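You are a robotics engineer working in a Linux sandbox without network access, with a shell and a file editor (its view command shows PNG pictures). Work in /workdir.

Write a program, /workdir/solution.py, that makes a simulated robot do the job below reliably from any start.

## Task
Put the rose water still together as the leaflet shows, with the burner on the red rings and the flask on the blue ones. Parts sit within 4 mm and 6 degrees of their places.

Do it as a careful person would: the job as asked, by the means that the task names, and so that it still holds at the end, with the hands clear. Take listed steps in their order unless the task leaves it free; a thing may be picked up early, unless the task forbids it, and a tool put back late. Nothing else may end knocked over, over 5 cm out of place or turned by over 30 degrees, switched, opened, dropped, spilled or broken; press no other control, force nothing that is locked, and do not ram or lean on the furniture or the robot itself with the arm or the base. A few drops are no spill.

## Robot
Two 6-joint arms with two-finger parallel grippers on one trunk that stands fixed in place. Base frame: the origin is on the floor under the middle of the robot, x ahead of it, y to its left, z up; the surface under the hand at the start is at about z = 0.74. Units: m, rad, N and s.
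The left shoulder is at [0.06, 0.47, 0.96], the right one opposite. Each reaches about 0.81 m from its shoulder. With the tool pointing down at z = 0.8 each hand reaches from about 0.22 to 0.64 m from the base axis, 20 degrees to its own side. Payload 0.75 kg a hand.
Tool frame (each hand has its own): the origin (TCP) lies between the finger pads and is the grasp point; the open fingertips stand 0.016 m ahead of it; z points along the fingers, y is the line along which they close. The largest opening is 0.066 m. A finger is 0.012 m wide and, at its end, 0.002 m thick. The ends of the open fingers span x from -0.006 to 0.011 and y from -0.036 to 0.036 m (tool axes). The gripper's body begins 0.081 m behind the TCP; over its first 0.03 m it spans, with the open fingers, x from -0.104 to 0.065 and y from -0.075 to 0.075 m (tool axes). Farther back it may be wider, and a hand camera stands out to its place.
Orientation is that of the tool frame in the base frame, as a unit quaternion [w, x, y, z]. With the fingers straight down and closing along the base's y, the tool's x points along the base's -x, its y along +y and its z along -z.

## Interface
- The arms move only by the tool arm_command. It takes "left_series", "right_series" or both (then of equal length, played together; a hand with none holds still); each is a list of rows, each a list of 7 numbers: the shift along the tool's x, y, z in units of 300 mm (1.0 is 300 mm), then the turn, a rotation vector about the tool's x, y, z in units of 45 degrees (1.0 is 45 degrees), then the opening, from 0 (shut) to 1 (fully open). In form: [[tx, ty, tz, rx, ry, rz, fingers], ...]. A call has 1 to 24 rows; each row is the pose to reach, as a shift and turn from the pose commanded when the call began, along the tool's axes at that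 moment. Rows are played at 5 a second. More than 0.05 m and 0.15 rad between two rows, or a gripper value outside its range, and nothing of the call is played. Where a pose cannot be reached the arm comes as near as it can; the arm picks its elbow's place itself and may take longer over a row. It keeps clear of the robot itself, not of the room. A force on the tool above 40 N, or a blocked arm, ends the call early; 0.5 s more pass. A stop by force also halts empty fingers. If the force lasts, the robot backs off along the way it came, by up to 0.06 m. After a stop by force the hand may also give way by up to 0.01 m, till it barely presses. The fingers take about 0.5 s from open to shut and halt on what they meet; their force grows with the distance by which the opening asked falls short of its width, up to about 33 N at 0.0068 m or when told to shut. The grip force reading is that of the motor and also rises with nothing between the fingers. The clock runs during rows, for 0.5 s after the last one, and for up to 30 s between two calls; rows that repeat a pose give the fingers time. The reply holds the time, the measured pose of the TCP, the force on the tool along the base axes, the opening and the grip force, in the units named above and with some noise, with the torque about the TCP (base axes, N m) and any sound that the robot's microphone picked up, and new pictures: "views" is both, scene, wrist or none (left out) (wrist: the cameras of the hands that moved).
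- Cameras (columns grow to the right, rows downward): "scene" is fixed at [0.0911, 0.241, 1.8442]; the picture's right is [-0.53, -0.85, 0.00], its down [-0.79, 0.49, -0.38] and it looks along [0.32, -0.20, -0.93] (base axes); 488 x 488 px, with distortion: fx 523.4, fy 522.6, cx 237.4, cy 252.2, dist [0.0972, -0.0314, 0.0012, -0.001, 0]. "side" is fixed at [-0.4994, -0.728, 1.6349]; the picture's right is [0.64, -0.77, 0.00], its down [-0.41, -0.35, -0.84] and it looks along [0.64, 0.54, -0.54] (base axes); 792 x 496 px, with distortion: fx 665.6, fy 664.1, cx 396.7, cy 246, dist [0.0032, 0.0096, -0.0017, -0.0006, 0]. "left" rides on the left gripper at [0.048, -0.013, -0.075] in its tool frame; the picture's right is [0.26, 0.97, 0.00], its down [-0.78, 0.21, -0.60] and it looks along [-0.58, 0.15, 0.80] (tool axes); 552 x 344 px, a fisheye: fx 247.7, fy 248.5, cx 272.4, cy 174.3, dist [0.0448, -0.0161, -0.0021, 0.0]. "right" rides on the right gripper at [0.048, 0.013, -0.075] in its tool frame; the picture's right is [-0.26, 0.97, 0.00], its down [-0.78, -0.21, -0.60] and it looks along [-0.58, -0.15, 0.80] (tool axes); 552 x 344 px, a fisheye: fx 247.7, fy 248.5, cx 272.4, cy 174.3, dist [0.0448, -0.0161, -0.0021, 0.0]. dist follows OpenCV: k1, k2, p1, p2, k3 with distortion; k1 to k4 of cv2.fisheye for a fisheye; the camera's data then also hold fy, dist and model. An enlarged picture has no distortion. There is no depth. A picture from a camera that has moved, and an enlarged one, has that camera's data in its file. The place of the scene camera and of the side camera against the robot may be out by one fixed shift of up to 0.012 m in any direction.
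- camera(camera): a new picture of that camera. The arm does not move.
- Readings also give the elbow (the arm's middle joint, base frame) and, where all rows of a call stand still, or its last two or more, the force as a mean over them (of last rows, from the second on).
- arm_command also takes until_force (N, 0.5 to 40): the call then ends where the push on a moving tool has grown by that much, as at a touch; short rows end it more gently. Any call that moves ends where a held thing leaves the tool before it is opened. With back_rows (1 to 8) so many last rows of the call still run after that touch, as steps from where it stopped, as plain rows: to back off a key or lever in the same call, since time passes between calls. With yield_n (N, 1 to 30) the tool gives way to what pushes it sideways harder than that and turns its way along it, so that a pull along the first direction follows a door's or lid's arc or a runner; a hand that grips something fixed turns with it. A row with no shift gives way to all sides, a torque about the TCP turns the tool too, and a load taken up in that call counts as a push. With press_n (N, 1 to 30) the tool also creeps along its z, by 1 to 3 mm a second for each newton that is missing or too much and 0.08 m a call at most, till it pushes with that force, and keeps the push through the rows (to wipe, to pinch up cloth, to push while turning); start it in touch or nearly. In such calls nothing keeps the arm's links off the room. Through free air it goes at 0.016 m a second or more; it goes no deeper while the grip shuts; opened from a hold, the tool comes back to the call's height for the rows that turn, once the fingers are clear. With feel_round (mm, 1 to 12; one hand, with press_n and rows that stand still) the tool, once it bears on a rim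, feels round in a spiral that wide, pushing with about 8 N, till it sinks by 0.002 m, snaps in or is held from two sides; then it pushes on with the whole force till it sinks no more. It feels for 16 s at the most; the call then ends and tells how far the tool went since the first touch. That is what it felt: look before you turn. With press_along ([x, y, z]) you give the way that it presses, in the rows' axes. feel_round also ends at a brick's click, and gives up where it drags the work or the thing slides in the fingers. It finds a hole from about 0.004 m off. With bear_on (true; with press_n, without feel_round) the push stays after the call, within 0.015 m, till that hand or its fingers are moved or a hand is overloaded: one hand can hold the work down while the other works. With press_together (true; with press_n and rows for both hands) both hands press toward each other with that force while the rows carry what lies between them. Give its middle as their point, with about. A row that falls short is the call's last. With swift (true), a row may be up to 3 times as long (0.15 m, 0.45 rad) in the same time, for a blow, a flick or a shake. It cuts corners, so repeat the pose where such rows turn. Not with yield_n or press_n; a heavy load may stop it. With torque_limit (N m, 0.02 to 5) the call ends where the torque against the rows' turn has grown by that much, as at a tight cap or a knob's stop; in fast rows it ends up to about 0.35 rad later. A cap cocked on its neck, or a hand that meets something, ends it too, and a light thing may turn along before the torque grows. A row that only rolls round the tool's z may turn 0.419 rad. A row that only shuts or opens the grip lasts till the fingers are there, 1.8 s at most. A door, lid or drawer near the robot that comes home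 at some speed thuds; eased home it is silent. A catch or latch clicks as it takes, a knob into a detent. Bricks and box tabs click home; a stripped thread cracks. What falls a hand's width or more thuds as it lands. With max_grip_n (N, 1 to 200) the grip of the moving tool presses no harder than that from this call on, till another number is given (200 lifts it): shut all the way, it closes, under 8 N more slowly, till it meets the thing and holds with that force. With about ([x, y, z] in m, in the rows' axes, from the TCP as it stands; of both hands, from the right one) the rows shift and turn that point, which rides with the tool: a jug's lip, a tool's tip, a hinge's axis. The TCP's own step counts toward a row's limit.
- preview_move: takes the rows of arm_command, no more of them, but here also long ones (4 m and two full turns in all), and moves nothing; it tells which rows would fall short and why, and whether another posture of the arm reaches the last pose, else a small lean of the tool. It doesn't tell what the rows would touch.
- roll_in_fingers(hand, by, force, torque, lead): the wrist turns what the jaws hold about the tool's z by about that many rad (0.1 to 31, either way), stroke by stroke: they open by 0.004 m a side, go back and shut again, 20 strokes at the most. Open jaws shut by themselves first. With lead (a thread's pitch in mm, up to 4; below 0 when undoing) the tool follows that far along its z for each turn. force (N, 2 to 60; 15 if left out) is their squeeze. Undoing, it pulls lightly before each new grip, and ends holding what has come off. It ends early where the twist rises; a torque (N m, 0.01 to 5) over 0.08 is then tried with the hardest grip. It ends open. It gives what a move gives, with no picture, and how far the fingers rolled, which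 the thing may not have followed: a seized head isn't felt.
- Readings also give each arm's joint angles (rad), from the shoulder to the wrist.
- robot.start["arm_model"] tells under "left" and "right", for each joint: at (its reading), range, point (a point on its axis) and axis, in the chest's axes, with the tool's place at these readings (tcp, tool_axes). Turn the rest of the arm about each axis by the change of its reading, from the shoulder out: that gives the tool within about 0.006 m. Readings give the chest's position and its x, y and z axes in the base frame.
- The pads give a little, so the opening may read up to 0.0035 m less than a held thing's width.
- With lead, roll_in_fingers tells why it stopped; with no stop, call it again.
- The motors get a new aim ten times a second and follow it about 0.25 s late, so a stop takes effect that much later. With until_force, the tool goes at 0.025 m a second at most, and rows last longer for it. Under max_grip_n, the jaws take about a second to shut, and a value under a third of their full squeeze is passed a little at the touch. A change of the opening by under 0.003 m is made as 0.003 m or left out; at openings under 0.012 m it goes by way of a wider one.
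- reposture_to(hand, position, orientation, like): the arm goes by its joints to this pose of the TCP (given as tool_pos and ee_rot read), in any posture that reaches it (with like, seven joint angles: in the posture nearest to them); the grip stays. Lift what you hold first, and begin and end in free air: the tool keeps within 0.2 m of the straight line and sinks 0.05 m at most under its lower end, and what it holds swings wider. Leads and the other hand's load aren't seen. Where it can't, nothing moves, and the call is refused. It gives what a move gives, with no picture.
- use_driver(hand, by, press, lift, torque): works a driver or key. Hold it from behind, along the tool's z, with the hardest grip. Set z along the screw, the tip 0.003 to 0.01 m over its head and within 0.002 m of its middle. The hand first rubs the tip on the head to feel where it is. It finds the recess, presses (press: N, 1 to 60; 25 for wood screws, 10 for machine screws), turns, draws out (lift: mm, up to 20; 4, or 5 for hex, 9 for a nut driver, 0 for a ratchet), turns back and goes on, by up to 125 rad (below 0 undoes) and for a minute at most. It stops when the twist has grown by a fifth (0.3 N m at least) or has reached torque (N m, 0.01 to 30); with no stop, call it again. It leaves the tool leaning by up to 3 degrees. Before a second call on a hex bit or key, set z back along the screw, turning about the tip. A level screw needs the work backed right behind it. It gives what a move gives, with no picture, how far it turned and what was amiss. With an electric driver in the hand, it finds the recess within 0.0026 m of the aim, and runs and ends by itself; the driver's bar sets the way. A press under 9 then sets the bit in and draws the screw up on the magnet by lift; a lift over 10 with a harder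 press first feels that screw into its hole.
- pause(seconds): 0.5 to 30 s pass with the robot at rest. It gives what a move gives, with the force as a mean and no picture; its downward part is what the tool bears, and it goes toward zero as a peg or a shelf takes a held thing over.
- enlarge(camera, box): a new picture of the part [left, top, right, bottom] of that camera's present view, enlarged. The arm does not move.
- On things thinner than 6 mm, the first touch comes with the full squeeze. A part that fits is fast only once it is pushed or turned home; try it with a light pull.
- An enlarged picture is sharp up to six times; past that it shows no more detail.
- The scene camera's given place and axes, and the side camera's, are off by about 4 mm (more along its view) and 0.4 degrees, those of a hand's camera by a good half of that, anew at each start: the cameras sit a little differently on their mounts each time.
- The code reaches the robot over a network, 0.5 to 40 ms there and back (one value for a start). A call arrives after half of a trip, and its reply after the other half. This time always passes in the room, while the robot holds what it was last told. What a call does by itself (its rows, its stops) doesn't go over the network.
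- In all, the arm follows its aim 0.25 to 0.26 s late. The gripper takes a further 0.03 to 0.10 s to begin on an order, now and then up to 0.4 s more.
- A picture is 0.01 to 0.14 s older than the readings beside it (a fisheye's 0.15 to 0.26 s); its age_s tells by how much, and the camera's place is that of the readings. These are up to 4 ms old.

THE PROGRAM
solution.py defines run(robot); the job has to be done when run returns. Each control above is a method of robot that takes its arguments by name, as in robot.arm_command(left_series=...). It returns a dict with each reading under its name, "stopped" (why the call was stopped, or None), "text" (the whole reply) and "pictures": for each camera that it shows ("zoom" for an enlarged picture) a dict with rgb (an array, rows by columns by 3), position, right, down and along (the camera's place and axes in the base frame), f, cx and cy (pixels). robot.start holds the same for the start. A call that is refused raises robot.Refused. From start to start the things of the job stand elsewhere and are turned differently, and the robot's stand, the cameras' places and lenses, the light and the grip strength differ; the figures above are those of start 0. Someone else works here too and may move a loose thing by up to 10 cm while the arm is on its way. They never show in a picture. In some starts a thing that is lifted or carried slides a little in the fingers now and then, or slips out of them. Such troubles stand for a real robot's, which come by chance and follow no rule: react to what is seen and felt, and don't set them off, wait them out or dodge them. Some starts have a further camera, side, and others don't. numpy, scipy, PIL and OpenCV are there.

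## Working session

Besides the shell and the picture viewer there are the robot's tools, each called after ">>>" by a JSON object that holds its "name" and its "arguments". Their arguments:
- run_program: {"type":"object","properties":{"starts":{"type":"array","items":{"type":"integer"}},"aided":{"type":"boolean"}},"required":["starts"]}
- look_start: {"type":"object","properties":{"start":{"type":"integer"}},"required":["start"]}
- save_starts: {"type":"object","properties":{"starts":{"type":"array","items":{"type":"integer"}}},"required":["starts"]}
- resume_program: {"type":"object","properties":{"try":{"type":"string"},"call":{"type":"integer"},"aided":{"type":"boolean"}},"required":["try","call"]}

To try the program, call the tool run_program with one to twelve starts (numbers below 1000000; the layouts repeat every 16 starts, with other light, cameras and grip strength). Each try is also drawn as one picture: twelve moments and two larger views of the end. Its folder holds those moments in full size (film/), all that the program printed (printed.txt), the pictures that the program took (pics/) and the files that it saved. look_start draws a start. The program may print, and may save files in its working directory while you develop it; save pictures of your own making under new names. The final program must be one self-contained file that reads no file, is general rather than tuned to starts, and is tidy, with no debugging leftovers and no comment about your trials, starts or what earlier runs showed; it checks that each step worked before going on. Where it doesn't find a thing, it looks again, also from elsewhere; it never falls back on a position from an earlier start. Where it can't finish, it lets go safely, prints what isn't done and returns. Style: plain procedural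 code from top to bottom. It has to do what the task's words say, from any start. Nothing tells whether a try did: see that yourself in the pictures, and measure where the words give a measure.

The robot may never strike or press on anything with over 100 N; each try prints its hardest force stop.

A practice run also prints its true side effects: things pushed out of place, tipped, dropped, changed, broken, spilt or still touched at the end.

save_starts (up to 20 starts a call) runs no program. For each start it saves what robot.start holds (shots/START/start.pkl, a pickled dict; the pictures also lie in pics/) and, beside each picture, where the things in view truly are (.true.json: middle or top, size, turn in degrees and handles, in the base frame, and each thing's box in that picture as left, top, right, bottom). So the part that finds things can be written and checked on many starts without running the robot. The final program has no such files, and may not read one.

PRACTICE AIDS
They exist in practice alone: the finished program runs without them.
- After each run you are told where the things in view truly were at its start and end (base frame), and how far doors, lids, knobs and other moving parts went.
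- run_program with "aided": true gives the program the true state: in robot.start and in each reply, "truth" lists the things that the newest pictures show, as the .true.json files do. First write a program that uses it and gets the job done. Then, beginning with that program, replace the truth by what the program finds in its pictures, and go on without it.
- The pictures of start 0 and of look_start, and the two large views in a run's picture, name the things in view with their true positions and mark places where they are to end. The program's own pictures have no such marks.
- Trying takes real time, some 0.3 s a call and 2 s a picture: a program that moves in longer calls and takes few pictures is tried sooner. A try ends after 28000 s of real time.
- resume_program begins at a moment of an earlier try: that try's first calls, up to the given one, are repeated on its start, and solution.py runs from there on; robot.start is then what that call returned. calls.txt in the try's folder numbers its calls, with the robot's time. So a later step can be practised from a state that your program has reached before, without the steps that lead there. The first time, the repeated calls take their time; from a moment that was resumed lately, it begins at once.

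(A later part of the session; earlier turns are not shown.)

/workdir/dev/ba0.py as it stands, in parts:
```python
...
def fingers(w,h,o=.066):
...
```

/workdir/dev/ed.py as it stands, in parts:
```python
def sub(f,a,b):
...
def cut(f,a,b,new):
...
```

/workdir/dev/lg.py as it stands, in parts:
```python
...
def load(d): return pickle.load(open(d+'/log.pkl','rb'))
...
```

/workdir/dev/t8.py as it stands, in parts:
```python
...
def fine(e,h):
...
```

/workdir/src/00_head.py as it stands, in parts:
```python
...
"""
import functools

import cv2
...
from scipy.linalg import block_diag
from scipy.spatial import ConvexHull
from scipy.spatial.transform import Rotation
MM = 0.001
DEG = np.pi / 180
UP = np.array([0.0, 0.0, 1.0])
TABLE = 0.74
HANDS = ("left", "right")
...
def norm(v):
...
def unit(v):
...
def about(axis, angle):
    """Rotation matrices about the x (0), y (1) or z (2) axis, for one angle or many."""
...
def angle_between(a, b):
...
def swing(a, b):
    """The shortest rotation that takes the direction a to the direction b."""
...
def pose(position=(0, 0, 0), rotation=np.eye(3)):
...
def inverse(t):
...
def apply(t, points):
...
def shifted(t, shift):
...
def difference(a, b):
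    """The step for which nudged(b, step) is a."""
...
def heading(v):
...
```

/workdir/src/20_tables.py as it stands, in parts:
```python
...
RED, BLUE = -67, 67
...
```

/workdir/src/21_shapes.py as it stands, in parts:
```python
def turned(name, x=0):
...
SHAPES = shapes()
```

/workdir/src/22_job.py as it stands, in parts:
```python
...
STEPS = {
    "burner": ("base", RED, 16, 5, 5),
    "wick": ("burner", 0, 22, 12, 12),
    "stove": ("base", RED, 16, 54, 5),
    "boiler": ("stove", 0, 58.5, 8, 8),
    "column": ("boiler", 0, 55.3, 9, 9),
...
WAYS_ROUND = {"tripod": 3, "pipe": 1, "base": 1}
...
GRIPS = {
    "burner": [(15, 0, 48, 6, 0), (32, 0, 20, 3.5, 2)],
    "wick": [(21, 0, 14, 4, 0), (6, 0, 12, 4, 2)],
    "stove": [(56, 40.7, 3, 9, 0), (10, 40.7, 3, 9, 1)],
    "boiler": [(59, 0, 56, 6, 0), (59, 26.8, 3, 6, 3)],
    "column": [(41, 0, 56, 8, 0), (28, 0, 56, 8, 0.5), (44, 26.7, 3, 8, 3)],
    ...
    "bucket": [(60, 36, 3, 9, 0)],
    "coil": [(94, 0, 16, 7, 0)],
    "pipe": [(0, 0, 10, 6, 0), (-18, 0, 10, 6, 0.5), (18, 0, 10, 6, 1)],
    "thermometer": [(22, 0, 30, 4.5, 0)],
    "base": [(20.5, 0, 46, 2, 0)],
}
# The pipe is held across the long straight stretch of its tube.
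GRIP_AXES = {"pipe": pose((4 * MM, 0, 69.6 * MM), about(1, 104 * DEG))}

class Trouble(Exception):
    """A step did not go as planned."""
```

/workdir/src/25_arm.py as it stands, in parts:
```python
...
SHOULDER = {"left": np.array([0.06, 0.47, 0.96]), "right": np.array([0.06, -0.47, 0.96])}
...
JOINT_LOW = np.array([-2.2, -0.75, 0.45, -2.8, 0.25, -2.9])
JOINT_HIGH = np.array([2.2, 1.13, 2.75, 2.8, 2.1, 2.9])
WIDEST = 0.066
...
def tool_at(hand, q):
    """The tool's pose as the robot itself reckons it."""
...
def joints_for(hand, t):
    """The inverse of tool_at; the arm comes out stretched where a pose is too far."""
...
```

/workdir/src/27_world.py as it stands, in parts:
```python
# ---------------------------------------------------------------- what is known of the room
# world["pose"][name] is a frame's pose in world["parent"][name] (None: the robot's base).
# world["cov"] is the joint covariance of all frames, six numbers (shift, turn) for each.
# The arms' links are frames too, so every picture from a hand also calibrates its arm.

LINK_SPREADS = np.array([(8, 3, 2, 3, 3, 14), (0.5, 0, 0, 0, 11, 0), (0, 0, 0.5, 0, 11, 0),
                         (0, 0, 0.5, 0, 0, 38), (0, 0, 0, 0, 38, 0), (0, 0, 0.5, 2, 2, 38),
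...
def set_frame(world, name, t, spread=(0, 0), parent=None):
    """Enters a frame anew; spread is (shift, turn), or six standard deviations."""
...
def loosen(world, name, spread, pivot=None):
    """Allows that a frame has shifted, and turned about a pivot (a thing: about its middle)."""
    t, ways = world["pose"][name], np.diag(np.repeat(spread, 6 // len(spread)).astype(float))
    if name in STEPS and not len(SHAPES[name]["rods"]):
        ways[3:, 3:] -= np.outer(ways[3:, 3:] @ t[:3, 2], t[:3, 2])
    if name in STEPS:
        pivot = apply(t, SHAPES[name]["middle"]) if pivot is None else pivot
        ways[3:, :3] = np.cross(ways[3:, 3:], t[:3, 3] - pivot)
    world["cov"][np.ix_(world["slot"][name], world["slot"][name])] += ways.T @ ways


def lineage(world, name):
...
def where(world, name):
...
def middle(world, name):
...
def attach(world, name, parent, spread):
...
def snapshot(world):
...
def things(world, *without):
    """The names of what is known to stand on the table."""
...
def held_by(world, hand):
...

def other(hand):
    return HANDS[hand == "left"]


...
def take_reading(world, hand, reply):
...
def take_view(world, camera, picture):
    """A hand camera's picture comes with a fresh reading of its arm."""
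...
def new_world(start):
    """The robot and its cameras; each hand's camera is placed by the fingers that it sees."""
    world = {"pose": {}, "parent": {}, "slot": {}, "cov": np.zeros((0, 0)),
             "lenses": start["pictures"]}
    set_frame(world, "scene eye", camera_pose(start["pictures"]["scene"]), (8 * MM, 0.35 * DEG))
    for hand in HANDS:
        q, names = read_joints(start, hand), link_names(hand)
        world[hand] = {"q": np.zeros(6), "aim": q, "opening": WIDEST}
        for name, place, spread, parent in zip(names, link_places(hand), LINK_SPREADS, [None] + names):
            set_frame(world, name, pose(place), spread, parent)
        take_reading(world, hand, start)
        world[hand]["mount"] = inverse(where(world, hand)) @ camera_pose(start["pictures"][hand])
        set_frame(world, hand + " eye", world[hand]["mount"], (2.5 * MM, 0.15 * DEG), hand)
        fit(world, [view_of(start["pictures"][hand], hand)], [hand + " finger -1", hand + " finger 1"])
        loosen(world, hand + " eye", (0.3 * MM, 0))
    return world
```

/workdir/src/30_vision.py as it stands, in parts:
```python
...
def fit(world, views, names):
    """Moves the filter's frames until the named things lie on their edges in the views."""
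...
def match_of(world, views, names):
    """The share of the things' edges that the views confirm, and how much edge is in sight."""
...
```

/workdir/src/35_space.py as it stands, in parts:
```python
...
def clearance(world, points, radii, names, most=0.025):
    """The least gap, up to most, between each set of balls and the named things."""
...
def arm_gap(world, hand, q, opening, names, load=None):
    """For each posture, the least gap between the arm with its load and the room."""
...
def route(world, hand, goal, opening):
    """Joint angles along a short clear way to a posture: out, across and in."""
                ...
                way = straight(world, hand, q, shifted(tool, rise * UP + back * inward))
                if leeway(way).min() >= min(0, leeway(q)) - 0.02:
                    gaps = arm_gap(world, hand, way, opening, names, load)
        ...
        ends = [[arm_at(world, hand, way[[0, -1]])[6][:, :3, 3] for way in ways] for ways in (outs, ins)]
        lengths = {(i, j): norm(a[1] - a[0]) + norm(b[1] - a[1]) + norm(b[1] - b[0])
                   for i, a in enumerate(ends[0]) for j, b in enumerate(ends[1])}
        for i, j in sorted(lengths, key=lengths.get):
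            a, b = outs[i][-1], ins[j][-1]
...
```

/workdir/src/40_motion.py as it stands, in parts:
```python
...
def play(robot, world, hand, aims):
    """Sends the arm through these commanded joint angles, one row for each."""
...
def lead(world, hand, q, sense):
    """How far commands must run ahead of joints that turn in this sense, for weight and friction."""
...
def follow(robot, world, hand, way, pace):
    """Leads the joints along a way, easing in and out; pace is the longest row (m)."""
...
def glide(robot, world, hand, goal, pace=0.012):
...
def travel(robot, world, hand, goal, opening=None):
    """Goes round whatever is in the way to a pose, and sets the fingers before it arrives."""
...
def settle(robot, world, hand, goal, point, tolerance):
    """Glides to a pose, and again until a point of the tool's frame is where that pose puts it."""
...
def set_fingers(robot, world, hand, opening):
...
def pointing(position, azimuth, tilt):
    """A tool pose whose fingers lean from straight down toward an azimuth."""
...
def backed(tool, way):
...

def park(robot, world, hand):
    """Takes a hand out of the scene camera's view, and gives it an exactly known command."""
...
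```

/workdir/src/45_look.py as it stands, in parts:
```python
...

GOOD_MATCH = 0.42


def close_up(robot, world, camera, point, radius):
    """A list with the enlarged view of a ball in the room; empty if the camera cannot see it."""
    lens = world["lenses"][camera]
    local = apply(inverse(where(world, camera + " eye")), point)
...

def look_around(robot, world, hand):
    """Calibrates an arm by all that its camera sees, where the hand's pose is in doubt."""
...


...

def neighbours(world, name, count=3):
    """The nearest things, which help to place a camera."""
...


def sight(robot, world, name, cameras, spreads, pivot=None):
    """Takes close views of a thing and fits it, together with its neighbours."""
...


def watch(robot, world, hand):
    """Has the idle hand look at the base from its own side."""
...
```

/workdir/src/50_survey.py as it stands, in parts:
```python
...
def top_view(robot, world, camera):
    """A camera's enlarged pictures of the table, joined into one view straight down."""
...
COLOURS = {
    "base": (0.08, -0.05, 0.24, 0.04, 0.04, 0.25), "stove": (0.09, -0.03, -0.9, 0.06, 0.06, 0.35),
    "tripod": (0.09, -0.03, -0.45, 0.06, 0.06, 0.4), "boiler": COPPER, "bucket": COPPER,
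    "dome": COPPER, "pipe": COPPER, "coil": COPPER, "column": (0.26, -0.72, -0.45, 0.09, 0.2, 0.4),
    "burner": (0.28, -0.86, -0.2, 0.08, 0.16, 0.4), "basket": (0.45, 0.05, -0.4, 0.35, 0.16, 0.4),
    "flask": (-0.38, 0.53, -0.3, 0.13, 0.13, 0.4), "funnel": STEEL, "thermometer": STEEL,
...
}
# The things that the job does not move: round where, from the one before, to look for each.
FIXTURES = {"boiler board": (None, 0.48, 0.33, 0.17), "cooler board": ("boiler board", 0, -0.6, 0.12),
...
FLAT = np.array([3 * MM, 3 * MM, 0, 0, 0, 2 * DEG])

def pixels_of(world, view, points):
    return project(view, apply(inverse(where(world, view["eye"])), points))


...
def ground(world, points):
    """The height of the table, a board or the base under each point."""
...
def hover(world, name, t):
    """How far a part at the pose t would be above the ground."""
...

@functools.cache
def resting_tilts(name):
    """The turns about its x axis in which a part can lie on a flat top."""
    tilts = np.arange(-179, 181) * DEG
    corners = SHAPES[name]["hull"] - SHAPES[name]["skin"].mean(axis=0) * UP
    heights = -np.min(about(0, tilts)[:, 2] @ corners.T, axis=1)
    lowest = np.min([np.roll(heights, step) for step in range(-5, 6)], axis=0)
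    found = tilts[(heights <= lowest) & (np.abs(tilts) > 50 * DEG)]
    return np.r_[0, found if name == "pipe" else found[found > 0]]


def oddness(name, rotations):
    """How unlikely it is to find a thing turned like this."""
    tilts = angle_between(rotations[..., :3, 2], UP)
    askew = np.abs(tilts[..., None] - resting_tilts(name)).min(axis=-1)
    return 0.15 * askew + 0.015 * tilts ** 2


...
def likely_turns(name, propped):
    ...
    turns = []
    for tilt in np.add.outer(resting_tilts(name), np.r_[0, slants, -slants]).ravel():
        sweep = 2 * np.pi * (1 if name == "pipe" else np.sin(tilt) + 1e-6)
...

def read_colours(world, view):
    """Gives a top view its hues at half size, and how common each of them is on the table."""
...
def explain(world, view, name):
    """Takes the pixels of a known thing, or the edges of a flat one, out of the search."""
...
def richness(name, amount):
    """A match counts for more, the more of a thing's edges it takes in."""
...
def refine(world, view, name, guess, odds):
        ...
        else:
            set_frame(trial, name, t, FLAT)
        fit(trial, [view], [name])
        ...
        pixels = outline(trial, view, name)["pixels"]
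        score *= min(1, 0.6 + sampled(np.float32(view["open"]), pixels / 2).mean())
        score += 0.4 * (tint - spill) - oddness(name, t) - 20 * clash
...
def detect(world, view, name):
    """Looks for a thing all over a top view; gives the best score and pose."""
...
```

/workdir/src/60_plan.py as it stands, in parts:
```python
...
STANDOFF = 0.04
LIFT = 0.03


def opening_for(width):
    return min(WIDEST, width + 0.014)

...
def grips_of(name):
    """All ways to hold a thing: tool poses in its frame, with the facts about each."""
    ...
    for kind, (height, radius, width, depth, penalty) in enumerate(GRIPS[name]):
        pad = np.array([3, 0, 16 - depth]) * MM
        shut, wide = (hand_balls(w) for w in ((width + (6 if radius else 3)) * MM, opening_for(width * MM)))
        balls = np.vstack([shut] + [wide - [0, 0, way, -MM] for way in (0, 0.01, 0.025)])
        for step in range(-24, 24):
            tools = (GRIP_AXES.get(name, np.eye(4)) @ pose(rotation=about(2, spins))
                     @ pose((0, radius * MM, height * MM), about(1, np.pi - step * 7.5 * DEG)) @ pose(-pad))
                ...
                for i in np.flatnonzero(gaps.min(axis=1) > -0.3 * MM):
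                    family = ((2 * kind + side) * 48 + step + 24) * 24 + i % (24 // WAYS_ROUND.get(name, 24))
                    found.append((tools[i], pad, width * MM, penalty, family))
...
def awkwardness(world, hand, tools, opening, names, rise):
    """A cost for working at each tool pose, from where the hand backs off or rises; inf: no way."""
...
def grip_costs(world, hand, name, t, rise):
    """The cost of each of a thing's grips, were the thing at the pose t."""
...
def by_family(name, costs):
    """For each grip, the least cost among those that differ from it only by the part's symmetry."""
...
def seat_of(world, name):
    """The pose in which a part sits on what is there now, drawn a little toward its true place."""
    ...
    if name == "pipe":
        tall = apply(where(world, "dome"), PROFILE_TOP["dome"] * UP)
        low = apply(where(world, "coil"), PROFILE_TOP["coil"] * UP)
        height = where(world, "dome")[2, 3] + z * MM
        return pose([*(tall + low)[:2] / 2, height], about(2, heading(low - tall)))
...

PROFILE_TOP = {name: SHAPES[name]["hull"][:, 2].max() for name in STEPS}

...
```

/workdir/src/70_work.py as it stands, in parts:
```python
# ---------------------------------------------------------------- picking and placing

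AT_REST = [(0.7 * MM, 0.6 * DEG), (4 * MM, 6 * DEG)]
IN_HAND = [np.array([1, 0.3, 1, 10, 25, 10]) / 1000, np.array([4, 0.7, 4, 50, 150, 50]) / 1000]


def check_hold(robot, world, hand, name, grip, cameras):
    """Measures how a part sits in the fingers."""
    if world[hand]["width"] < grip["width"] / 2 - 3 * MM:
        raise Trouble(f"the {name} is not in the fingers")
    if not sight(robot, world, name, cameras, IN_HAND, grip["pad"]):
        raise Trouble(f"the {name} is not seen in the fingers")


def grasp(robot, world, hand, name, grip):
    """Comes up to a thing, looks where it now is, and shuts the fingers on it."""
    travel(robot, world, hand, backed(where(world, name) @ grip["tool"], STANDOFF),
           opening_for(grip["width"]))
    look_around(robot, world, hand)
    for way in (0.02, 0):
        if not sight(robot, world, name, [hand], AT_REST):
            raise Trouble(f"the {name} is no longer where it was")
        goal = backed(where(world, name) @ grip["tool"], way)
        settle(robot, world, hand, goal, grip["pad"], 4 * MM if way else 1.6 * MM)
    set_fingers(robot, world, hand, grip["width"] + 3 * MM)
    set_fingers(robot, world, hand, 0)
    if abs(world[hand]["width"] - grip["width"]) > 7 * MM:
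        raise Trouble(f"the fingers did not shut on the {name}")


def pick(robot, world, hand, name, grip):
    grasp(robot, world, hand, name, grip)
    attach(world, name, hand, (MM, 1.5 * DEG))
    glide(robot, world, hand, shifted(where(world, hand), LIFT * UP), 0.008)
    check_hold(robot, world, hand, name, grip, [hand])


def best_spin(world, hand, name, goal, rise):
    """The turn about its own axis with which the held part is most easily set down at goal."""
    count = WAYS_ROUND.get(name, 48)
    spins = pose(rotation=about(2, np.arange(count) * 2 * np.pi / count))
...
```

```bash
cd /workdir && cat > /tmp/e.py <<'E'
import sys; sys.path.insert(0,'dev')
from ed import *
sub('src/00_head.py','import functools\n','import collections\nimport contextlib\nimport functools\n')
f='src/22_job.py'
sub(f,'''    "coil": [(94, 0, 16, 7, 0)],''','''    "coil": [(94, 0, 16, 7, 0), (5, 0, 7.5, 6, 2)],''')
sub(f,'''    "base": [(20.5, 0, 46, 2, 0)],''','''    "base": [(21, 0, 55, 1, 0), (21, 0, 48, 1, 0)],''')
cut(f,'# The pipe is held','class Trouble','''# The pipe is held across the long straight stretch of its tube, the base by one of its inner rings.
GRIP_AXES = {"pipe": [pose((4 * MM, 0, 69.6 * MM), about(1, 104 * DEG))] * 3,
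             "base": [pose((RED * MM, 0, 0)), pose((BLUE * MM, 0, 0))]}

# The things that the job does not move: from what, in which way (m) and how far round to look for each.
FIXTURES = {"boiler board": (None, 0.48, 0.33, 0.17), "cooler board": ("boiler board", 0, -0.6, 0.12),
            "leaflet": ("boiler board", 0.3, -0.3, 0.11)}


''')
f='src/27_world.py'
sub(f,'''    if name in STEPS and not len(SHAPES''','''    if name == "base" or name in FIXTURES:
        ways *= [1, 1, 0, 0, 0, 0.3]
    if name in STEPS and not len(SHAPES''')
sub(f,'def other(hand)','''def seated(world, name):
    return name in STEPS and world["parent"].get(name) == STEPS[name][0]


def riders(world, name):
    """The parts that sit on a thing, or on one another on it."""
    return [part for part in STEPS if seated(world, part) and name in lineage(world, part)[1:]]


def lose(world, name):
    world["lost"].add(name)
    raise Trouble(f"the {name} is not seen where it should be")


def other(hand)''')
sub(f,'''"lenses": start["pictures"]}''','''"lenses": start["pictures"], "lost": {*FIXTURES, "base", *STEPS},
             "tried": collections.defaultdict(list), "surveys": 0}''')
sub(f,', (8 * MM, 0.35 * DEG))',')')
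sub(f,'[(8, 3, 2, 3, 3, 14),','[(12, 11, 2, 3, 3, 16),')
sub(f,'''# The arms' links''','''# The room's frame is the robot's base as the scene camera first sees it.  A seated part's parent
# is what it sits on, and a held part's parent is the hand.
# The arms' links''')
sub(f,"(None: the robot's base)","(None: the room)")

f='src/35_space.py'
sub(f,'''norm(b[1] - a[1]) + norm(b[1] - b[0])
''','''norm(b[1] - a[1]) + norm(b[1] - b[0])
                   + 5 * bool(load) * max(0, world["edge"] + 0.04 - min(a[1, 0], b[1, 0]))
''')

f='src/40_motion.py'
sub(f,'def park(','''def withdraw(robot, world, hand):
    """Raises an arm from its work, straight up if it is too hemmed in to plan a way."""
    q = world[hand]["q"]
    raised = np.clip(q - [0, 0.25, 0, 0, 0, 0], JOINT_LOW, JOINT_HIGH)
    way = np.array([q, raised])
    with contextlib.suppress(Trouble):
        way = route(world, hand, raised, world[hand]["width"])
    follow(robot, world, hand, way, 0.02)


def park(''')

f='src/45_look.py'
cut(f,'def look_around','def neighbours','''def in_sight(world, view, name):
    """Whether half or more of a thing should show in a view."""
    return richness(name, match_of(world, [view], [name])[1]) > 0.8


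def look_around(robot, world, hand):
    """Calibrates an arm by all that its camera sees, and notes loose parts that have gone."""
    views = [take_view(world, hand, robot.camera(camera=hand)["pictures"][hand])]
    eye = where(world, hand + " eye")[:3, 3]
    names = [name for name in things(world, "leaflet") if norm(middle(world, name) - eye) < 0.6]
    trial = snapshot(world)
    fit(trial, views, names)
    matches = {name: match_of(trial, views, [name])[0] for name in names}
    if sum(match > GOOD_MATCH for match in matches.values()) > 1:
        fit(world, views, [name for name in names if matches[name] > GOOD_MATCH])
        for name in names:
            if (name in STEPS and not seated(world, name) and matches[name] < 0.25
                    and norm(middle(world, name) - eye) < 0.3 and in_sight(world, views[0], name)
                    and not examine(robot, world, name, [hand])):
                world["lost"].add(name)


def confirm(world, views, name, spreads, beside=(), pivot=None, guesses=()):
    """Fits a thing, allowing it ever wider spreads, and then from each further guess at its pose.

    Gives how well it matches in the first view; if it is not seen there, all stays as it was.
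    """
    best, score = None, 0
    tries = [(world["pose"][name], spread) for spread in spreads] + [(t, spreads[0]) for t in guesses]
    for attempt, (guess, spread) in enumerate(tries):
        trial = snapshot(world)
        trial["pose"][name] = guess
        loosen(trial, name, spread, pivot)
        for frame in [*beside, *[world["parent"][view["eye"]] for view in views]]:
            if attempt and (frame in STEPS or frame in HANDS):
                loosen(trial, frame, (1.5 * MM, 0.007))
        fit(trial, views, [name, *beside])
        if match_of(trial, views[:1], [name])[0] < GOOD_MATCH:
            continue
        matches, amounts = np.array([match_of(trial, [view], [thing])
                                     for thing in (name, *beside) for view in views]).T
        weights = np.sqrt(amounts) * np.where(np.arange(len(amounts)) < len(views), 3, 1)
        if np.average(matches, weights=weights) > score:
            best, score = trial, np.average(matches, weights=weights) + (0 if attempt else 0.02)
        if matches[amounts > 25].min(initial=1) > 0.55 and not guesses:
            break
    if not best:
        return 0
    world.update(best)
    return match_of(world, views[:1], [name])[0]


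''')
cut(f,'def sight','def watch','''def sight(robot, world, name, cameras, spreads, pivot=None, guesses=()):
    """Takes close views of a thing and fits it, together with its neighbours."""
    point, radius = middle(world, name) - 0.01 * UP, SHAPES[name]["radius"] + 0.025
    views = [view for camera in cameras for view in close_up(robot, world, camera, point, radius)]
    views.sort(key=lambda view: match_of(world, [view], [name])[1] < 12)
    beside = neighbours(world, name)
    for thing in beside:
        loosen(world, thing, (0.4 * MM, 0.4 * MM, 0.2 * MM, 0.003, 0.003, 0.003))
    return confirm(world, views, name, spreads, beside, pivot, guesses)


def examine(robot, world, name, cameras):
    """Sights a thing whose pose is only roughly known: it may lie flatter, or be turned."""
    t, centre, guesses = world["pose"][name], SHAPES[name]["middle"], []
    if name in STEPS:
        tilts = np.abs(lying_tilts(name))
        tilt = tilts[np.abs(tilts - angle_between(t[:3, 2], UP)).argmin()]
        flat = swing(t[:3, 2], about(2, heading(t[:3, 2])) @ about(1, tilt) @ UP)
        spins = about(2, np.arange(0, {"coil": 360, "tripod": 120}.get(name, 1), 30) * DEG)
        guesses = list(pose(apply(t, centre), np.vstack([flat @ t[:3, :3] @ spins, t[:3, :3] @ spins[1:]]))
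                       @ pose(-centre))
    return sight(robot, world, name, cameras, ROUGHLY, guesses=guesses)


''')
sub(f,'GOOD_MATCH = 0.42\n','''GOOD_MATCH = 0.42
# Spreads (shift, turn) to allow a thing in turn when it is looked at again.
AT_REST = [(0.7 * MM, 0.6 * DEG), (4 * MM, 6 * DEG)]
ROUGHLY = [(3 * MM, 6 * DEG), (7 * MM, 13 * DEG)]
IN_HAND = np.array([(1, 0.3, 1, 10, 25, 10), (4, 0.7, 4, 50, 150, 50), (7, 1, 7, 80, 300, 80)]) / 1000
''')

f='src/50_survey.py'
cut(f,'# The things that the job does not move','def pixels_of','''# Scores from which a find is taken as sure, and as worth a closer look.
SURE, LIKELY = 0.63, 0.42


''')
sub(f,'set_frame(trial, name, t, FLAT)','set_frame(trial, name, t, ROUGHLY[0])')
sub(f,'min(1, 0.6 + sampled','min(1, 0.5 + sampled')
cut(f,'@functools.cache\ndef resting_tilts','def oddness','''@functools.cache
def resting_tilts(name, margin):
    """The turns about its x axis in which a part lies on a flat top, even if rocked by margin degrees."""
    tilts = np.arange(-179, 181) * DEG
    corners = SHAPES[name]["hull"] - SHAPES[name]["skin"].mean(axis=0) * UP
    heights = -np.min(about(0, tilts)[:, 2] @ corners.T, axis=1)
    lowest = np.min([np.roll(heights, step) for step in range(-margin, margin + 1)], axis=0)
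    return tilts[(heights <= lowest) & ((tilts >= 0) | (name == "pipe"))]


def lying_tilts(name):
    """The tilts in which a part may be found: upright, or in any way that it can lie."""
    return np.array([0] + [tilt for tilt in resting_tilts(name, 5) if abs(tilt) > 40 * DEG])


''')
s=open(f).read().replace('- resting_tilts(name))','- lying_tilts(name))').replace('outer(resting_tilts(name),','outer(lying_tilts(name),'); open(f,'w').write(s)
open(f,'a').write('''def check_table(world, view):
    """Places the scene camera anew by the known things, and notes those that it no longer sees."""
    loosen(world, "scene eye", (5 * MM, 0.3 * DEG))
    fit(world, [view], things(world, *world["lost"]))
    for name in things(world, *FIXTURES, *world["lost"]):
        if (not riders(world, name) and in_sight(world, view, name)
                and not confirm(snapshot(world), [view], name, AT_REST)):
            world["lost"].add(name)
    for name in world["lost"].intersection(things(world)):
        if not seated(world, name) and not riders(world, name):
            del world["pose"][name], world["parent"][name]


def search_table(world, view, scores):
    """Looks for the lost things in a top view, and enters each where it has scored best so far."""
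    for name in FIXTURES:
        if name in world["lost"]:
            set_frame(world, name, detect(world, view, name)[1], (3 * MM, 2 * DEG))
            world["lost"].remove(name)
    read_colours(world, view)
    for name in world["pose"]:
        if name in SHAPES and name not in world["lost"]:
            explain(world, view, name)
    for name in [name for name in COLOURS if name in world["lost"]]:
        score, t = detect(world, view, name)
        if score > (SURE + 0.08 if seated(world, name) else scores.get(name, LIKELY)):
            if seated(world, name):
                world["lost"].update([STEPS[name][0], *riders(world, name)])
            set_frame(world, name, t, (3 * MM, 3 * DEG))
            explain(world, view, name)
            scores[name] = score
            if score > SURE or name == "base":
                world["lost"].remove(name)


def search_seats(robot, world):
    """Looks for each lost part in its seat, where that is ready for it."""
    for name, (host, *_) in STEPS.items():
        if name in world["lost"] and (host == "base" or seated(world, host)):
            before = [world[key].get(name) for key in ("pose", "parent")]
            set_frame(world, name, shifted(seat_of(world, name), 2 * MM * UP))
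            if any(examine(robot, world, name, hands) > 0.52 for hands in (HANDS, HANDS[::-1])):
                world["lost"].remove(name)
                note_seat(world, name)
            elif before[0] is None:
                del world["pose"][name], world["parent"][name]
            else:
                set_frame(world, name, before[0], (2 * MM, 2 * DEG), before[1])


def survey(robot, world):
    """Finds all things: from above, and those still in doubt also with the hands' cameras."""
    for hand in HANDS:
        park(robot, world, hand)
    view, scores = top_view(robot, world, "scene"), {}
    if things(world):
        check_table(world, view)
    search_table(world, view, scores)
    world["surveys"] += 1
    for hand in HANDS:
        watch(robot, world, hand)
    if "base" in world["pose"]:
        search_seats(robot, world)
    for hand in HANDS[::-1]:
        if world["lost"]:
            side, out = np.sign(SHOULDER[hand][1]), (0.35, 0.27, 0.15)[world["surveys"] % 3]
            travel(robot, world, hand, pointing((world["edge"] + 0.11, side * out, 1.1), -0.3 * side, 0))
            look_around(robot, world, hand)
            search_table(world, top_view(robot, world, hand), scores)
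            watch(robot, world, hand)
    world["lost"].difference_update(things(world))


''')

f='src/60_plan.py'
sub(f,'GRIP_AXES.get(name, np.eye(4)) @ pose(rotation=about(2, spins))','axes @ pose(rotation=about(2, spins))')
sub(f,'''        pad = np.array([3, 0, 16 - depth]) * MM
''','''        axes = GRIP_AXES[name][kind] if name in GRIP_AXES else np.eye(4)
        pad = np.array([3, 0, 16 - depth]) * MM
''')
sub(f,'i % (24 // WAYS_ROUND.get(name, 24))','i % (24 // WAYS_ROUND.get(name, 24))')
cut(f,'PROFILE_TOP = {',None,'''def note_seat(world, name):
    """Takes a part as seated if it is seen to sit true, and else as loose; tells which."""
    t, seat, centre = where(world, name), seat_of(world, name), SHAPES[name]["middle"]
    miss = apply(t, centre) - apply(seat, centre)
    true = norm(miss) < 3.8 * MM and miss[2] < 3 * MM and angle_between(t[:3, 2], UP) < 4.5 * DEG
    if true != seated(world, name):
        attach(world, name, STEPS[name][0] if true else None, (0.5 * MM, 0.5 * DEG))
    return true


def free_spots(world, name):
    """The roomiest level places for a part on the left, in the middle and on the right."""
    radius = SHAPES[name]["radius"]
    spots = np.mgrid[0.08:0.32:0.01, -0.4:0.45:0.01, 0:1].reshape(3, -1).T + [world["edge"], 0, 0]
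    heights = np.array([ground(world, spots + about(2, angle) @ [radius, 0, 0])
                        for angle in np.arange(12) * 30 * DEG])
    spots[:, 2] = heights[0]
    spots = spots[(np.ptp(heights, axis=0) == 0) & (heights[0] < TABLE + 0.012)]
    skins = np.vstack([apply(where(world, thing), SHAPES[thing]["skin"]) for thing in things(world, name)])
    room = KDTree(skins[skins[:, 2] > TABLE + 0.012, :2]).query(spots[:, :2])[0] - radius
    spots, room = spots[room > 5 * MM], np.minimum(room[room > 5 * MM], 0.05)
    if not len(spots):
        raise Trouble(f"there is no room for the {name}")
    return spots[np.unique([np.argmax(room - 0.15 * norm(spots[:, :2] - [world["edge"] + 0.19, y]))
                            for y in (-0.25, 0, 0.3)])]


def resting_poses(world, name):
    """Poses in which a part could be put down for a while, and a cost for those that may topple."""
    poses, costs, steady = [], [], resting_tilts(name, 25)
    for spot in free_spots(world, name):
        for tilt in np.union1d(steady, [0]):
            for yaw in np.arange(12 if name == "pipe" or np.sin(tilt) > 0.1 else 1) * 30 * DEG:
                t = pose(spot, about(2, yaw) @ about(0, tilt)) @ pose(-SHAPES[name]["middle"])
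                poses.append(shifted(t, -hover(world, name, t) * UP))
                costs.append(0 if tilt in steady else 2 * EXTRA_MOVE)
    return np.array(poses), np.array(costs)


def taking_costs(world, name, rise):
    """The costs (hands by grips) of taking a thing where it is; ways tried before cost more."""
    t = where(world, name)
    costs = np.array([grip_costs(world, hand, name, t, rise) for hand in HANDS])
    for rotation in world["tried"][name]:
        alike = np.sum((t @ grips_of(name)["tool"])[:, :3, :3] * rotation, axis=(1, 2)) - 3
        costs += np.exp(5 * alike)
    return costs


def leaving_costs(world, name, t, rise):
    return np.array([by_family(name, grip_costs(world, hand, name, t, rise)) for hand in HANDS])


def cheapest(name, costs):
    """The hand and the grip with the least of the costs (hands by grips)."""
    if not np.isfinite(costs.min()):
        raise Trouble(f"there is no way to take the {name}")
    hand, i = np.unravel_index(costs.argmin(), costs.shape)
    return HANDS[hand], {key: column[i] for key, column in grips_of(name).items()}


def plan_move(world, name, aside):
    """The hand, grip and goal (None: the seat) for the next move of a part to its seat, or aside.

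    Where no grip serves well at both ends, the part is put down once or twice on the way.
    """
    here = taking_costs(world, name, LIFT)
    there = np.inf if aside else leaving_costs(world, name, seat_of(world, name), STEPS[name][3] * MM + 0.015)
    if (here + there).min() < 2 * EXTRA_MOVE:
        return *cheapest(name, here + there), None
    rests, risks = resting_poses(world, name)
    resting = np.array([leaving_costs(world, name, t, LIFT) for t in rests])
    if aside:
        onward = risks + angle_between(rests[:, :3, 2], UP)
    else:
        onward = risks + EXTRA_MOVE + (resting + there).min(axis=(1, 2))
        further = (resting + onward[:, None, None]).min(axis=0)
        onward = risks + EXTRA_MOVE + (resting + np.minimum(there, further)).min(axis=(1, 2))
    options = np.array([here + there, *(here + resting + onward[:, None, None])])
    best = options.min(axis=(1, 2)).argmin()
    return *cheapest(name, options[best]), [None, *rests][best]


def in_the_way(world, name):
    """A later part that has to be put aside before this one can be seated, if there is one."""
    skin = apply(seat_of(world, name), SHAPES[name]["skin"])
    sweep = np.vstack([skin + rise * MM * UP for rise in range(0, STEPS[name][3] + 60, 15)])
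    later = [part for part in list(STEPS)[list(STEPS).index(name) + 1:] if part in world["pose"]]
    found = [part for part in later if clearance(world, sweep, 0, [part]) < 4 * MM]
    piled = [part for part in later if set(lineage(world, part)) & {name, *found}]
    return piled[-1] if piled else None


def overreach(world, t):
    """By how much the rings of a base at the pose t are beyond the easy reach of the hands."""
    return sum(max(0, norm((apply(t, [x * MM, 0, 0]) - where(world, f"{hand} link 0")[:3, 3])[:2]) - most)
               for hand, x, most in EASY_REACH)


def plan_drag(world):
    """The hand, grip and shift that best slide the base into reach by a ring; None if it is fine."""
    base, skin, others = where(world, "base"), SHAPES["base"]["skin"], things(world, "base")
    if overreach(world, base) < 0.025:
        return None
    margin = min(0.015, clearance(world, apply(base, skin), 0, others) - MM)
    costs, best, least = taking_costs(world, "base", LIFT), None, overreach(world, base) - 0.01
    for axes, (_, _, width, *_) in zip(GRIP_AXES["base"], GRIPS["base"]):
        ring_costs = np.where(grips_of("base")["width"] == width * MM, costs, np.inf)
        for direction in about(2, np.arange(24) * 15 * DEG)[:, :, 0]:
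            t = base
            for length in np.arange(1, 25) * 5 * MM:
                ring = (base @ axes)[:3, 3] + length * direction
                trail = (ring - apply(t, -1.4 * axes[:3, 3])) * axes[0, 3]
                t = pose(ring, about(2, heading(trail))) @ inverse(axes)
                points = np.vstack([apply(t, skin), apply(base, skin) + length * direction])
                if min(clearance(world, points, 0, others), points[:, 0].min() - world["edge"]) < margin:
                    break
                cost = overreach(world, t) + 0.15 * length + 0.003 * ring_costs.min()
                if cost < least:
                    best, least = (*cheapest("base", ring_costs), length * direction), cost
    return best


''')
sub(f,'''LIFT = 0.03
''','''LIFT = 0.03
EXTRA_MOVE = 3
# How far from its shoulder each hand works easily over the rings that it serves.
EASY_REACH = [("left", RED, 0.65), ("right", BLUE, 0.66), ("right", RED, 0.695)]
''')
cut(f,'        tall = apply(where(world, "dome")','        height =','''        tall, low = (apply(where(world, part), SHAPES[part]["hull"][:, 2].max() * UP)
                     for part in ("dome", "coil"))
''')
sub('src/00_head.py','import ConvexHull','import ConvexHull, KDTree')

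f='src/70_work.py'
open(f,'w').write('''# ---------------------------------------------------------------- picking and placing

def check_hold(robot, world, hand, name, cameras):
    """Measures how a part sits in the fingers."""
    grip = world[hand]["grip"]
    if world[hand]["width"] < grip["width"] / 2 - 3 * MM:
        raise Trouble(f"the {name} is not in the fingers")
    if not sight(robot, world, name, cameras, IN_HAND, grip["pad"]):
        raise Trouble(f"the {name} is not seen in the fingers")


def approach(robot, world, hand, name, grip):
    """Comes up to a thing and looks at it closely; tells whether it lies as the grip needs."""
    if norm((middle(world, name) - watch_place(other(hand)))[:2]) < 0.22:
        park(robot, world, other(hand))
    else:
        watch(robot, world, other(hand))
    planned, opening = where(world, name) @ grip["tool"], opening_for(grip["width"])
    travel(robot, world, hand, backed(planned, STANDOFF), opening)
    look_around(robot, world, hand)
    if not examine(robot, world, name, [hand]):
        lose(world, name)
    world["lost"].discard(name)
    tool = where(world, name) @ grip["tool"]
    change = difference(backed(tool, STANDOFF), where(world, hand))
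    cost = awkwardness(world, hand, tool[None], opening, things(world, name), 0)[0]
    return norm(change[:3]) < 0.02 and norm(change[3:]) < 12 * DEG and cost < 3 * EXTRA_MOVE


def grasp(robot, world, hand, name, grip):
    """Moves in from close by, looking once more on the way, and shuts the fingers on a thing."""
    world[hand]["grip"] = grip
    world["tried"][name].append((where(world, name) @ grip["tool"])[:3, :3])
    settle(robot, world, hand, backed(where(world, name) @ grip["tool"], 0.02), grip["pad"], 4 * MM)
    if not sight(robot, world, name, [hand], AT_REST):
        lose(world, name)
    goal = shifted(where(world, name) @ grip["tool"], -3 * MM * UP * (name == "base"))
    settle(robot, world, hand, goal, grip["pad"], 4 * MM if name == "base" else 1.6 * MM)
    set_fingers(robot, world, hand, grip["width"] + 3 * MM)
    set_fingers(robot, world, hand, 0)
    if abs(world[hand]["width"] - grip["width"]) > 7 * MM:
        raise Trouble(f"the fingers did not shut on the {name}")


def lift(robot, world, hand, name):
    """Raises the held part just clear of what is round it."""
    rises = np.array([LIFT, 0.02, 0.012, 0.06, 0.09])
    skin = apply(where(world, name), SHAPES[name]["skin"])
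    gaps = clearance(world, skin + rises[:, None, None] * UP, 0, things(world))
    glide(robot, world, hand, shifted(where(world, hand), rises[np.argmax(gaps > 7 * MM)] * UP), 0.008)
    check_hold(robot, world, hand, name, [hand])


def spin_costs(world, hand, name, goal, rise):
    """The turns about its own axis with which the held part could come to goal, and their costs."""
    count = WAYS_ROUND.get(name, 48)
    spins = pose(rotation=about(2, np.arange(count) * 2 * np.pi / count))
    return spins, awkwardness(world, hand, goal @ spins @ inverse(world["pose"][name]),
                              opening_for(world[hand]["width"]), things(world), rise)


def open_hand(robot, world, hand):
    """Opens the fingers gently and backs them off."""
    width = world[hand]["width"]
    set_fingers(robot, world, hand, width + 5 * MM)
    set_fingers(robot, world, hand, opening_for(width + MM))
    glide(robot, world, hand, backed(where(world, hand), STANDOFF), 0.008)


def set_down(robot, world, hand, name, goals, risks):
    """Puts the held part down in the easiest of these poses."""
    options = [spin_costs(world, hand, name, goal, LIFT) for goal in goals]
    costs = np.array([cost + risk for (_, cost), risk in zip(options, risks)])
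    if not np.isfinite(costs.min()):
        raise Trouble(f"the {name} cannot be put down as it is held")
    i, j = np.unravel_index(costs.argmin(), costs.shape)
    goal, pad = goals[i] @ options[i][0][j], world[hand]["grip"]["pad"]
    travel(robot, world, hand, shifted(goal, LIFT * UP) @ inverse(world["pose"][name]))
    look_around(robot, world, hand)
    sight(robot, world, name, [hand], IN_HAND, pad)
    for height in (8 * MM, -2 * MM):
        glide(robot, world, hand, shifted(goal, height * UP) @ inverse(world["pose"][name]), 0.004)
    attach(world, name, None, (MM, 1.5 * DEG))
    open_hand(robot, world, hand)
    if not examine(robot, world, name, [hand]):
        lose(world, name)


def insert(robot, world, hand, name):
    """Lines the held part up over its seat and lowers it; tells whether it came to rest there."""
    clear, tight = np.array(STEPS[name][3:]) * MM
    cameras = [hand, other(hand)]
    spins, costs = spin_costs(world, hand, name, seat_of(world, name), clear + 0.012)
    if not np.isfinite(costs.min()):
        raise Trouble(f"the {name} cannot be seated as it is held")

    def tool_for(height):
        return shifted(seat_of(world, name), height * UP) @ spins[costs.argmin()] @ inverse(world["pose"][name])

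    def height_now():
        return where(world, name)[2, 3] - seat_of(world, name)[2, 3]

    def line_up(height, tolerance):
        settle(robot, world, hand, tool_for(height), world["pose"][name][:3, 3], (tolerance, tolerance, 6 * MM))

    travel(robot, world, hand, tool_for(clear + 0.015))
    watch(robot, world, other(hand))
    check_hold(robot, world, hand, name, cameras)
    for host in [STEPS[name][0]] + ["coil"] * (name == "pipe"):
        if not any(sight(robot, world, host, [camera], AT_REST) for camera in cameras[::-1]):
            lose(world, host)
    for height in np.arange(clear + 0.005, tight + 0.012, -0.02):
        line_up(height, 3 * MM)
    for _ in range(4):
        glide(robot, world, hand, tool_for(tight + 7 * MM))
        check_hold(robot, world, hand, name, cameras)
        line_up(tight + 3 * MM, 1.3 * MM)
        for height in [*np.arange(tight - 5 * MM, 2 * MM, -0.012), -MM]:
            glide(robot, world, hand, tool_for(height), 0.004)
            if height_now() > max(height, 0) + 3.5 * MM:
                break
        check_hold(robot, world, hand, name, cameras)
        if height_now() < 2.5 * MM:
            return True
    glide(robot, world, hand, tool_for(clear + 0.015))
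    return False


def move(robot, world, name, aside):
    """Takes a part one move on: to its seat, to a place where it can be gripped anew, or aside."""
    for _ in range(4):
        hand, grip, goal = plan_move(world, name, aside)
        if approach(robot, world, hand, name, grip):
            break
    else:
        raise Trouble(f"the {name} cannot be approached")
    grasp(robot, world, hand, name, grip)
    attach(world, name, hand, (MM, 1.5 * DEG))
    lift(robot, world, hand, name)
    if goal is not None:
        set_down(robot, world, hand, name, [goal], [0])
        return
    if not any(insert(robot, world, hand, name) for _ in range(2)):
        raise Trouble(f"the {name} does not go in")
    attach(world, name, None, (MM, 1.5 * DEG))
    open_hand(robot, world, hand)
    if not sight(robot, world, name, [hand, other(hand)], AT_REST):
        lose(world, name)
    note_seat(world, name)


def drag_base(robot, world, hand, grip, shift):
    """Slides the base by one of its rings; the soft arm is led on until the hand has got there."""
    if not approach(robot, world, hand, "base", grip):
        return
    grasp(robot, world, hand, "base", grip)
    world["lost"].add("base")
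    goal = where(world, hand)[:3, 3] + shift
    for _ in range(10):
        miss = (goal - where(world, hand)[:3, 3]) * [1, 1, 0]
        if norm(miss) < 5 * MM or world[hand]["width"] < grip["width"] - 0.01:
            break
        steps = np.outer(np.linspace(0.2, 1, 5), unit(miss) * min(norm(miss), 0.025))
        play(robot, world, hand, joints_for(hand, shifted(tool_at(hand, world[hand]["aim"]), steps)))
    q = world[hand]["q"]
    play(robot, world, hand, np.linspace(world[hand]["aim"], q + lead(world, hand, q, 0), 6))
    open_hand(robot, world, hand)


''')
open('src/80_run.py','w').write('''# ---------------------------------------------------------------- the whole job

MOST_TRIES = 16
MOST_DRAGS = 3


def free_hand(robot, world, hand):
    """After a mishap: puts down what a hand still holds, opens it and raises it."""
    take_reading(world, hand, robot.pause(seconds=1))
    name, arm = held_by(world, hand), world[hand]
    if name and (arm["width"] > 4 * MM or sight(robot, world, name, [hand], IN_HAND, arm["grip"]["pad"])):
        with contextlib.suppress(Trouble):
            lift(robot, world, hand, name)
        set_down(robot, world, hand, name, *resting_poses(world, name))
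    elif name:
        del world["pose"][name], world["parent"][name]
        world["lost"].add(name)
    elif not arm["opening"]:
        open_hand(robot, world, hand)
    if arm_gap(world, hand, arm["q"], WIDEST, things(world)) < 0.02:
        withdraw(robot, world, hand)


def advance(robot, world, name):
    """Makes the next move toward seating a part."""
    for needed in ("base", name):
        if needed not in world["pose"]:
            lose(world, needed)
    drag = not riders(world, "base") and len(world["tried"]["base"]) < MOST_DRAGS and plan_drag(world)
    if drag:
        drag_base(robot, world, *drag)
    else:
        blocker = in_the_way(world, name)
        move(robot, world, blocker or name, aside=bool(blocker))


def inspect(robot, world):
    """Looks the finished still over from both sides; tells whether its outer parts still sit true."""
    for hand in HANDS:
        watch(robot, world, hand)
    for name in ("funnel", "pipe", "thermometer"):
        if not any(sight(robot, world, name, hands, AT_REST) for hands in (HANDS, HANDS[::-1])):
            lose(world, name)
    return all(note_seat(world, name) for name in ("funnel", "pipe", "thermometer"))


def run(robot):
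    world = new_world(robot.start)
    tries, unsure, checked = collections.Counter(), True, False
    while not checked:
        name = next((name for name in STEPS if not seated(world, name)), None)
        tries[name] += 1
        if tries[name] > MOST_TRIES:
            break
        try:
            if unsure:
                for hand in HANDS:
                    free_hand(robot, world, hand)
                survey(robot, world)
                unsure = False
            elif name:
                advance(robot, world, name)
                unsure = bool(world["lost"])
            else:
                checked = inspect(robot, world)
        except (Trouble, robot.Refused) as trouble:
            print(f"Looking again, as {trouble}.")
            unsure = True
    for step in (free_hand, park):
        for hand in HANDS:
            try:
                step(robot, world, hand)
            except (Trouble, robot.Refused) as trouble:
                print(f"The {hand} hand is not clear, as {trouble}.")
    left_out = [name for name in STEPS if not seated(world, name)]
    if left_out:
        print("Not done; these parts are not in place:", ", ".join(left_out))
    else:
        print("The still is put together" + ("." if checked else ", but the last look did not confirm it."))
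''')
f='src/45_look.py'
cut(f,'def watch',None,'''def watch_place(hand):
    return np.array([0.34, 0.37 * np.sign(SHOULDER[hand][1]), 1.0])


def watch(robot, world, hand):
    """Has an idle hand look at the base from its own side."""
    place = watch_place(hand)
    if norm(where(world, hand)[:3, 3] - place) > 0.05:
        target = middle(world, "base") if "base" in world["pose"] else [0.47, 0, TABLE]
        travel(robot, world, hand, pointing(place, heading(target - place), 33 * DEG), WIDEST)
        look_around(robot, world, hand)


''')
E
python /tmp/e.py
cat > dev/t23.py <<'E'
from vz import *
def world_of(f):
    V,W,T=pickle.load(open(f,'rb')); w,C,m=pickle.load(open(f[:-7]+'world.pkl','rb')); w['tried']=collections.defaultdict(list)
    for h in HANDS: w[h]=dict(q=joints_for(h,where(w,h)),opening=WIDEST,width=WIDEST)
    return w
def reaches(w): return '(%.2f %.2f %.2f)'%tuple(norm((apply(where(w,'base'),np.array([x*MM,0,0]))-SHOULDER[h])[:2]) for h,x,_ in EASY_REACH)
def one(f):
    w=world_of(f); o='L%d'%(int(f.split('start')[1].split('/')[0])%16)+reaches(w); t0=time.time()
    for _ in range(3):
        d=plan_drag(w)
        if not d: break
        h,g,s=d; b=where(w,'base'); ax=GRIP_AXES['base'][int(g['width']<.05)]; ring=(b@ax)[:3,3]+s
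        w['pose']['base']=pose(ring,about(2,heading((ring-apply(b,-1.4*ax[:3,3]))*ax[0,3])))@inverse(ax)
        o+=' drag %s %s lean %.0f %s%s'%(h[0],'RB'[int(g['width']<.05)],angle_between(-g['tool'][:3,2],UP)/DEG,(s[:2]*1e3).round(),reaches(w))
    for name in STEPS:
        try:
            for _ in range(4):
                h,g,goal=plan_move(w,name,False); t=where(w,name)@g['tool']; lean=angle_between(-t[:3,2],UP)/DEG; th=angle_between(-g['tool'][:3,2],UP)/DEG
                if goal is not None or _ or max(lean,th)>46: o+=' %s:%s w%.0f lean%.0f th%.0f'%(name[:4],h[0],g['width']*1e3,lean,th)
                if goal is None: break
                o+='>%s t%.0f'%(goal[:2,3],angle_between(goal[:3,2],UP)/DEG); set_frame(w,name,goal)
        except Trouble as e: o+=' !!'+str(e)
        set_frame(w,name,seat_of(w,name)); note_seat(w,name)
    return o+' t%.0f'%(time.time()-t0)
if __name__=='__main__':
    import multiprocessing as mp
    print({k:((resting_tilts(k,25)/DEG).round().tolist(),(lying_tilts(k)/DEG).round().tolist()) for k in STEPS})
    for o in mp.Pool(2).map(one,sorted(glob.glob('runs/02[01]*/top.pkl')),1): print(o)
E
python dev/t23.py
```

```text
{'burner': ([0.0, 90.0, 137.0, 180.0], [0.0, 90.0, 137.0, 180.0]), 'wick': ([0.0, 109.0], [0.0, 70.0, 90.0, 109.0, 180.0]), 'stove': ([0.0, 90.0, 180.0], [0.0, 90.0, 180.0]), 'boiler': ([0.0, 123.0, 180.0], [0.0, 123.0, 180.0]), 'column': ([0.0, 90.0, 180.0], [0.0, 90.0, 180.0]), 'basket': ([0.0, 90.0], [0.0, 90.0, 125.0, 180.0]), 'dome': ([0.0, 121.0], [0.0, 65.0, 77.0, 121.0, 180.0]), 'flask': ([0.0, 90.0, 180.0], [0.0, 90.0, 119.0, 180.0]), 'funnel': ([61.0, 180.0], [0.0, 61.0, 180.0]), 'tripod': ([0.0, 90.0, 180.0], [0.0, 90.0, 180.0]), 'bucket': ([0.0, 89.0, 180.0], [0.0, 89.0, 180.0]), 'coil': ([90.0], [0.0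, 49.0, 90.0, 180.0]), 'pipe': ([-91.0, 91.0, 180.0], [0.0, -91.0, 91.0, 180.0]), 'thermometer': ([51.0, 90.0, 180.0], [0.0, 51.0, 90.0, 180.0])}
L3(0.59 0.66 0.76) drag l R lean 23 [-34.  -9.](0.57 0.65 0.73) coil:r w16 lean39 th52 ther:r w30 lean23 th98 t19
L4(0.53 0.69 0.59) drag l B lean 23 [-25. -25.](0.52 0.66 0.57) flas:l w40 lean20 th98>[0.44 0.32] t90 flas:l w18 lean38 th52 t18
L5(0.56 0.60 0.71) !!there is no way to take the wick coil:r w16 lean38 th52 ther:r w30 lean47 th52 t7
L7(0.51 0.65 0.72) drag l R lean 8 [-34.  -9.](0.50 0.65 0.70) ther:r w30 lean46 th52 t6
L9(0.53 0.60 0.70) flas:r w40 lean23 th68 coil:r w16 lean41 th52 ther:r w30 lean51 th52 t5
L10(0.61 0.77 0.64) drag l B lean 30 [-39. -39.](0.60 0.71 0.59) flas:l w18 lean54 th52 funn:r w38 lean46 th52 trip:r w12 lean52 th52 coil:r w16 lean52 th52 t11
L12(0.60 0.63 0.74) drag l R lean 23 [-24.  -6.](0.59 0.62 0.72) ther:r w30 lean14 th7>[ 0.38 -0.  ] t51 ther:l w30 lean13 th38 t11
L13(0.66 0.75 0.63) drag l B lean 23 [-75.   0.](0.65 0.70 0.62) drag l B lean 15 [-34.  -9.](0.65 0.68 0.61) !!there is no way to take the pipe t18
L14(0.61 0.66 0.73) drag l R lean 23 [-25. -25.](0.60 0.65 0.69) pipe:r w10 lean4 th7>[ 0.32 -0.05] t0 pipe:l w10 lean14 th14 t23
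L0(0.58 0.63 0.73) drag l R lean 15 [-45.   0.](0.54 0.62 0.71) ther:r w30 lean4 th15>[ 0.43 -0.18] t51 ther:r w30 lean2 th52 t13
L1(0.51 0.59 0.70) flas:r w40 lean13 th98>[0.29 0.01] t90 flas:r w40 lean30 th60 ther:r w30 lean42 th52 t13
L2(0.68 0.55 0.65) drag r R lean 30 [-15.  26.](0.65 0.54 0.66) coil:r w8 lean6 th90>[ 0.4  -0.14] t90 coil:r w16 lean30 th60 t8
```

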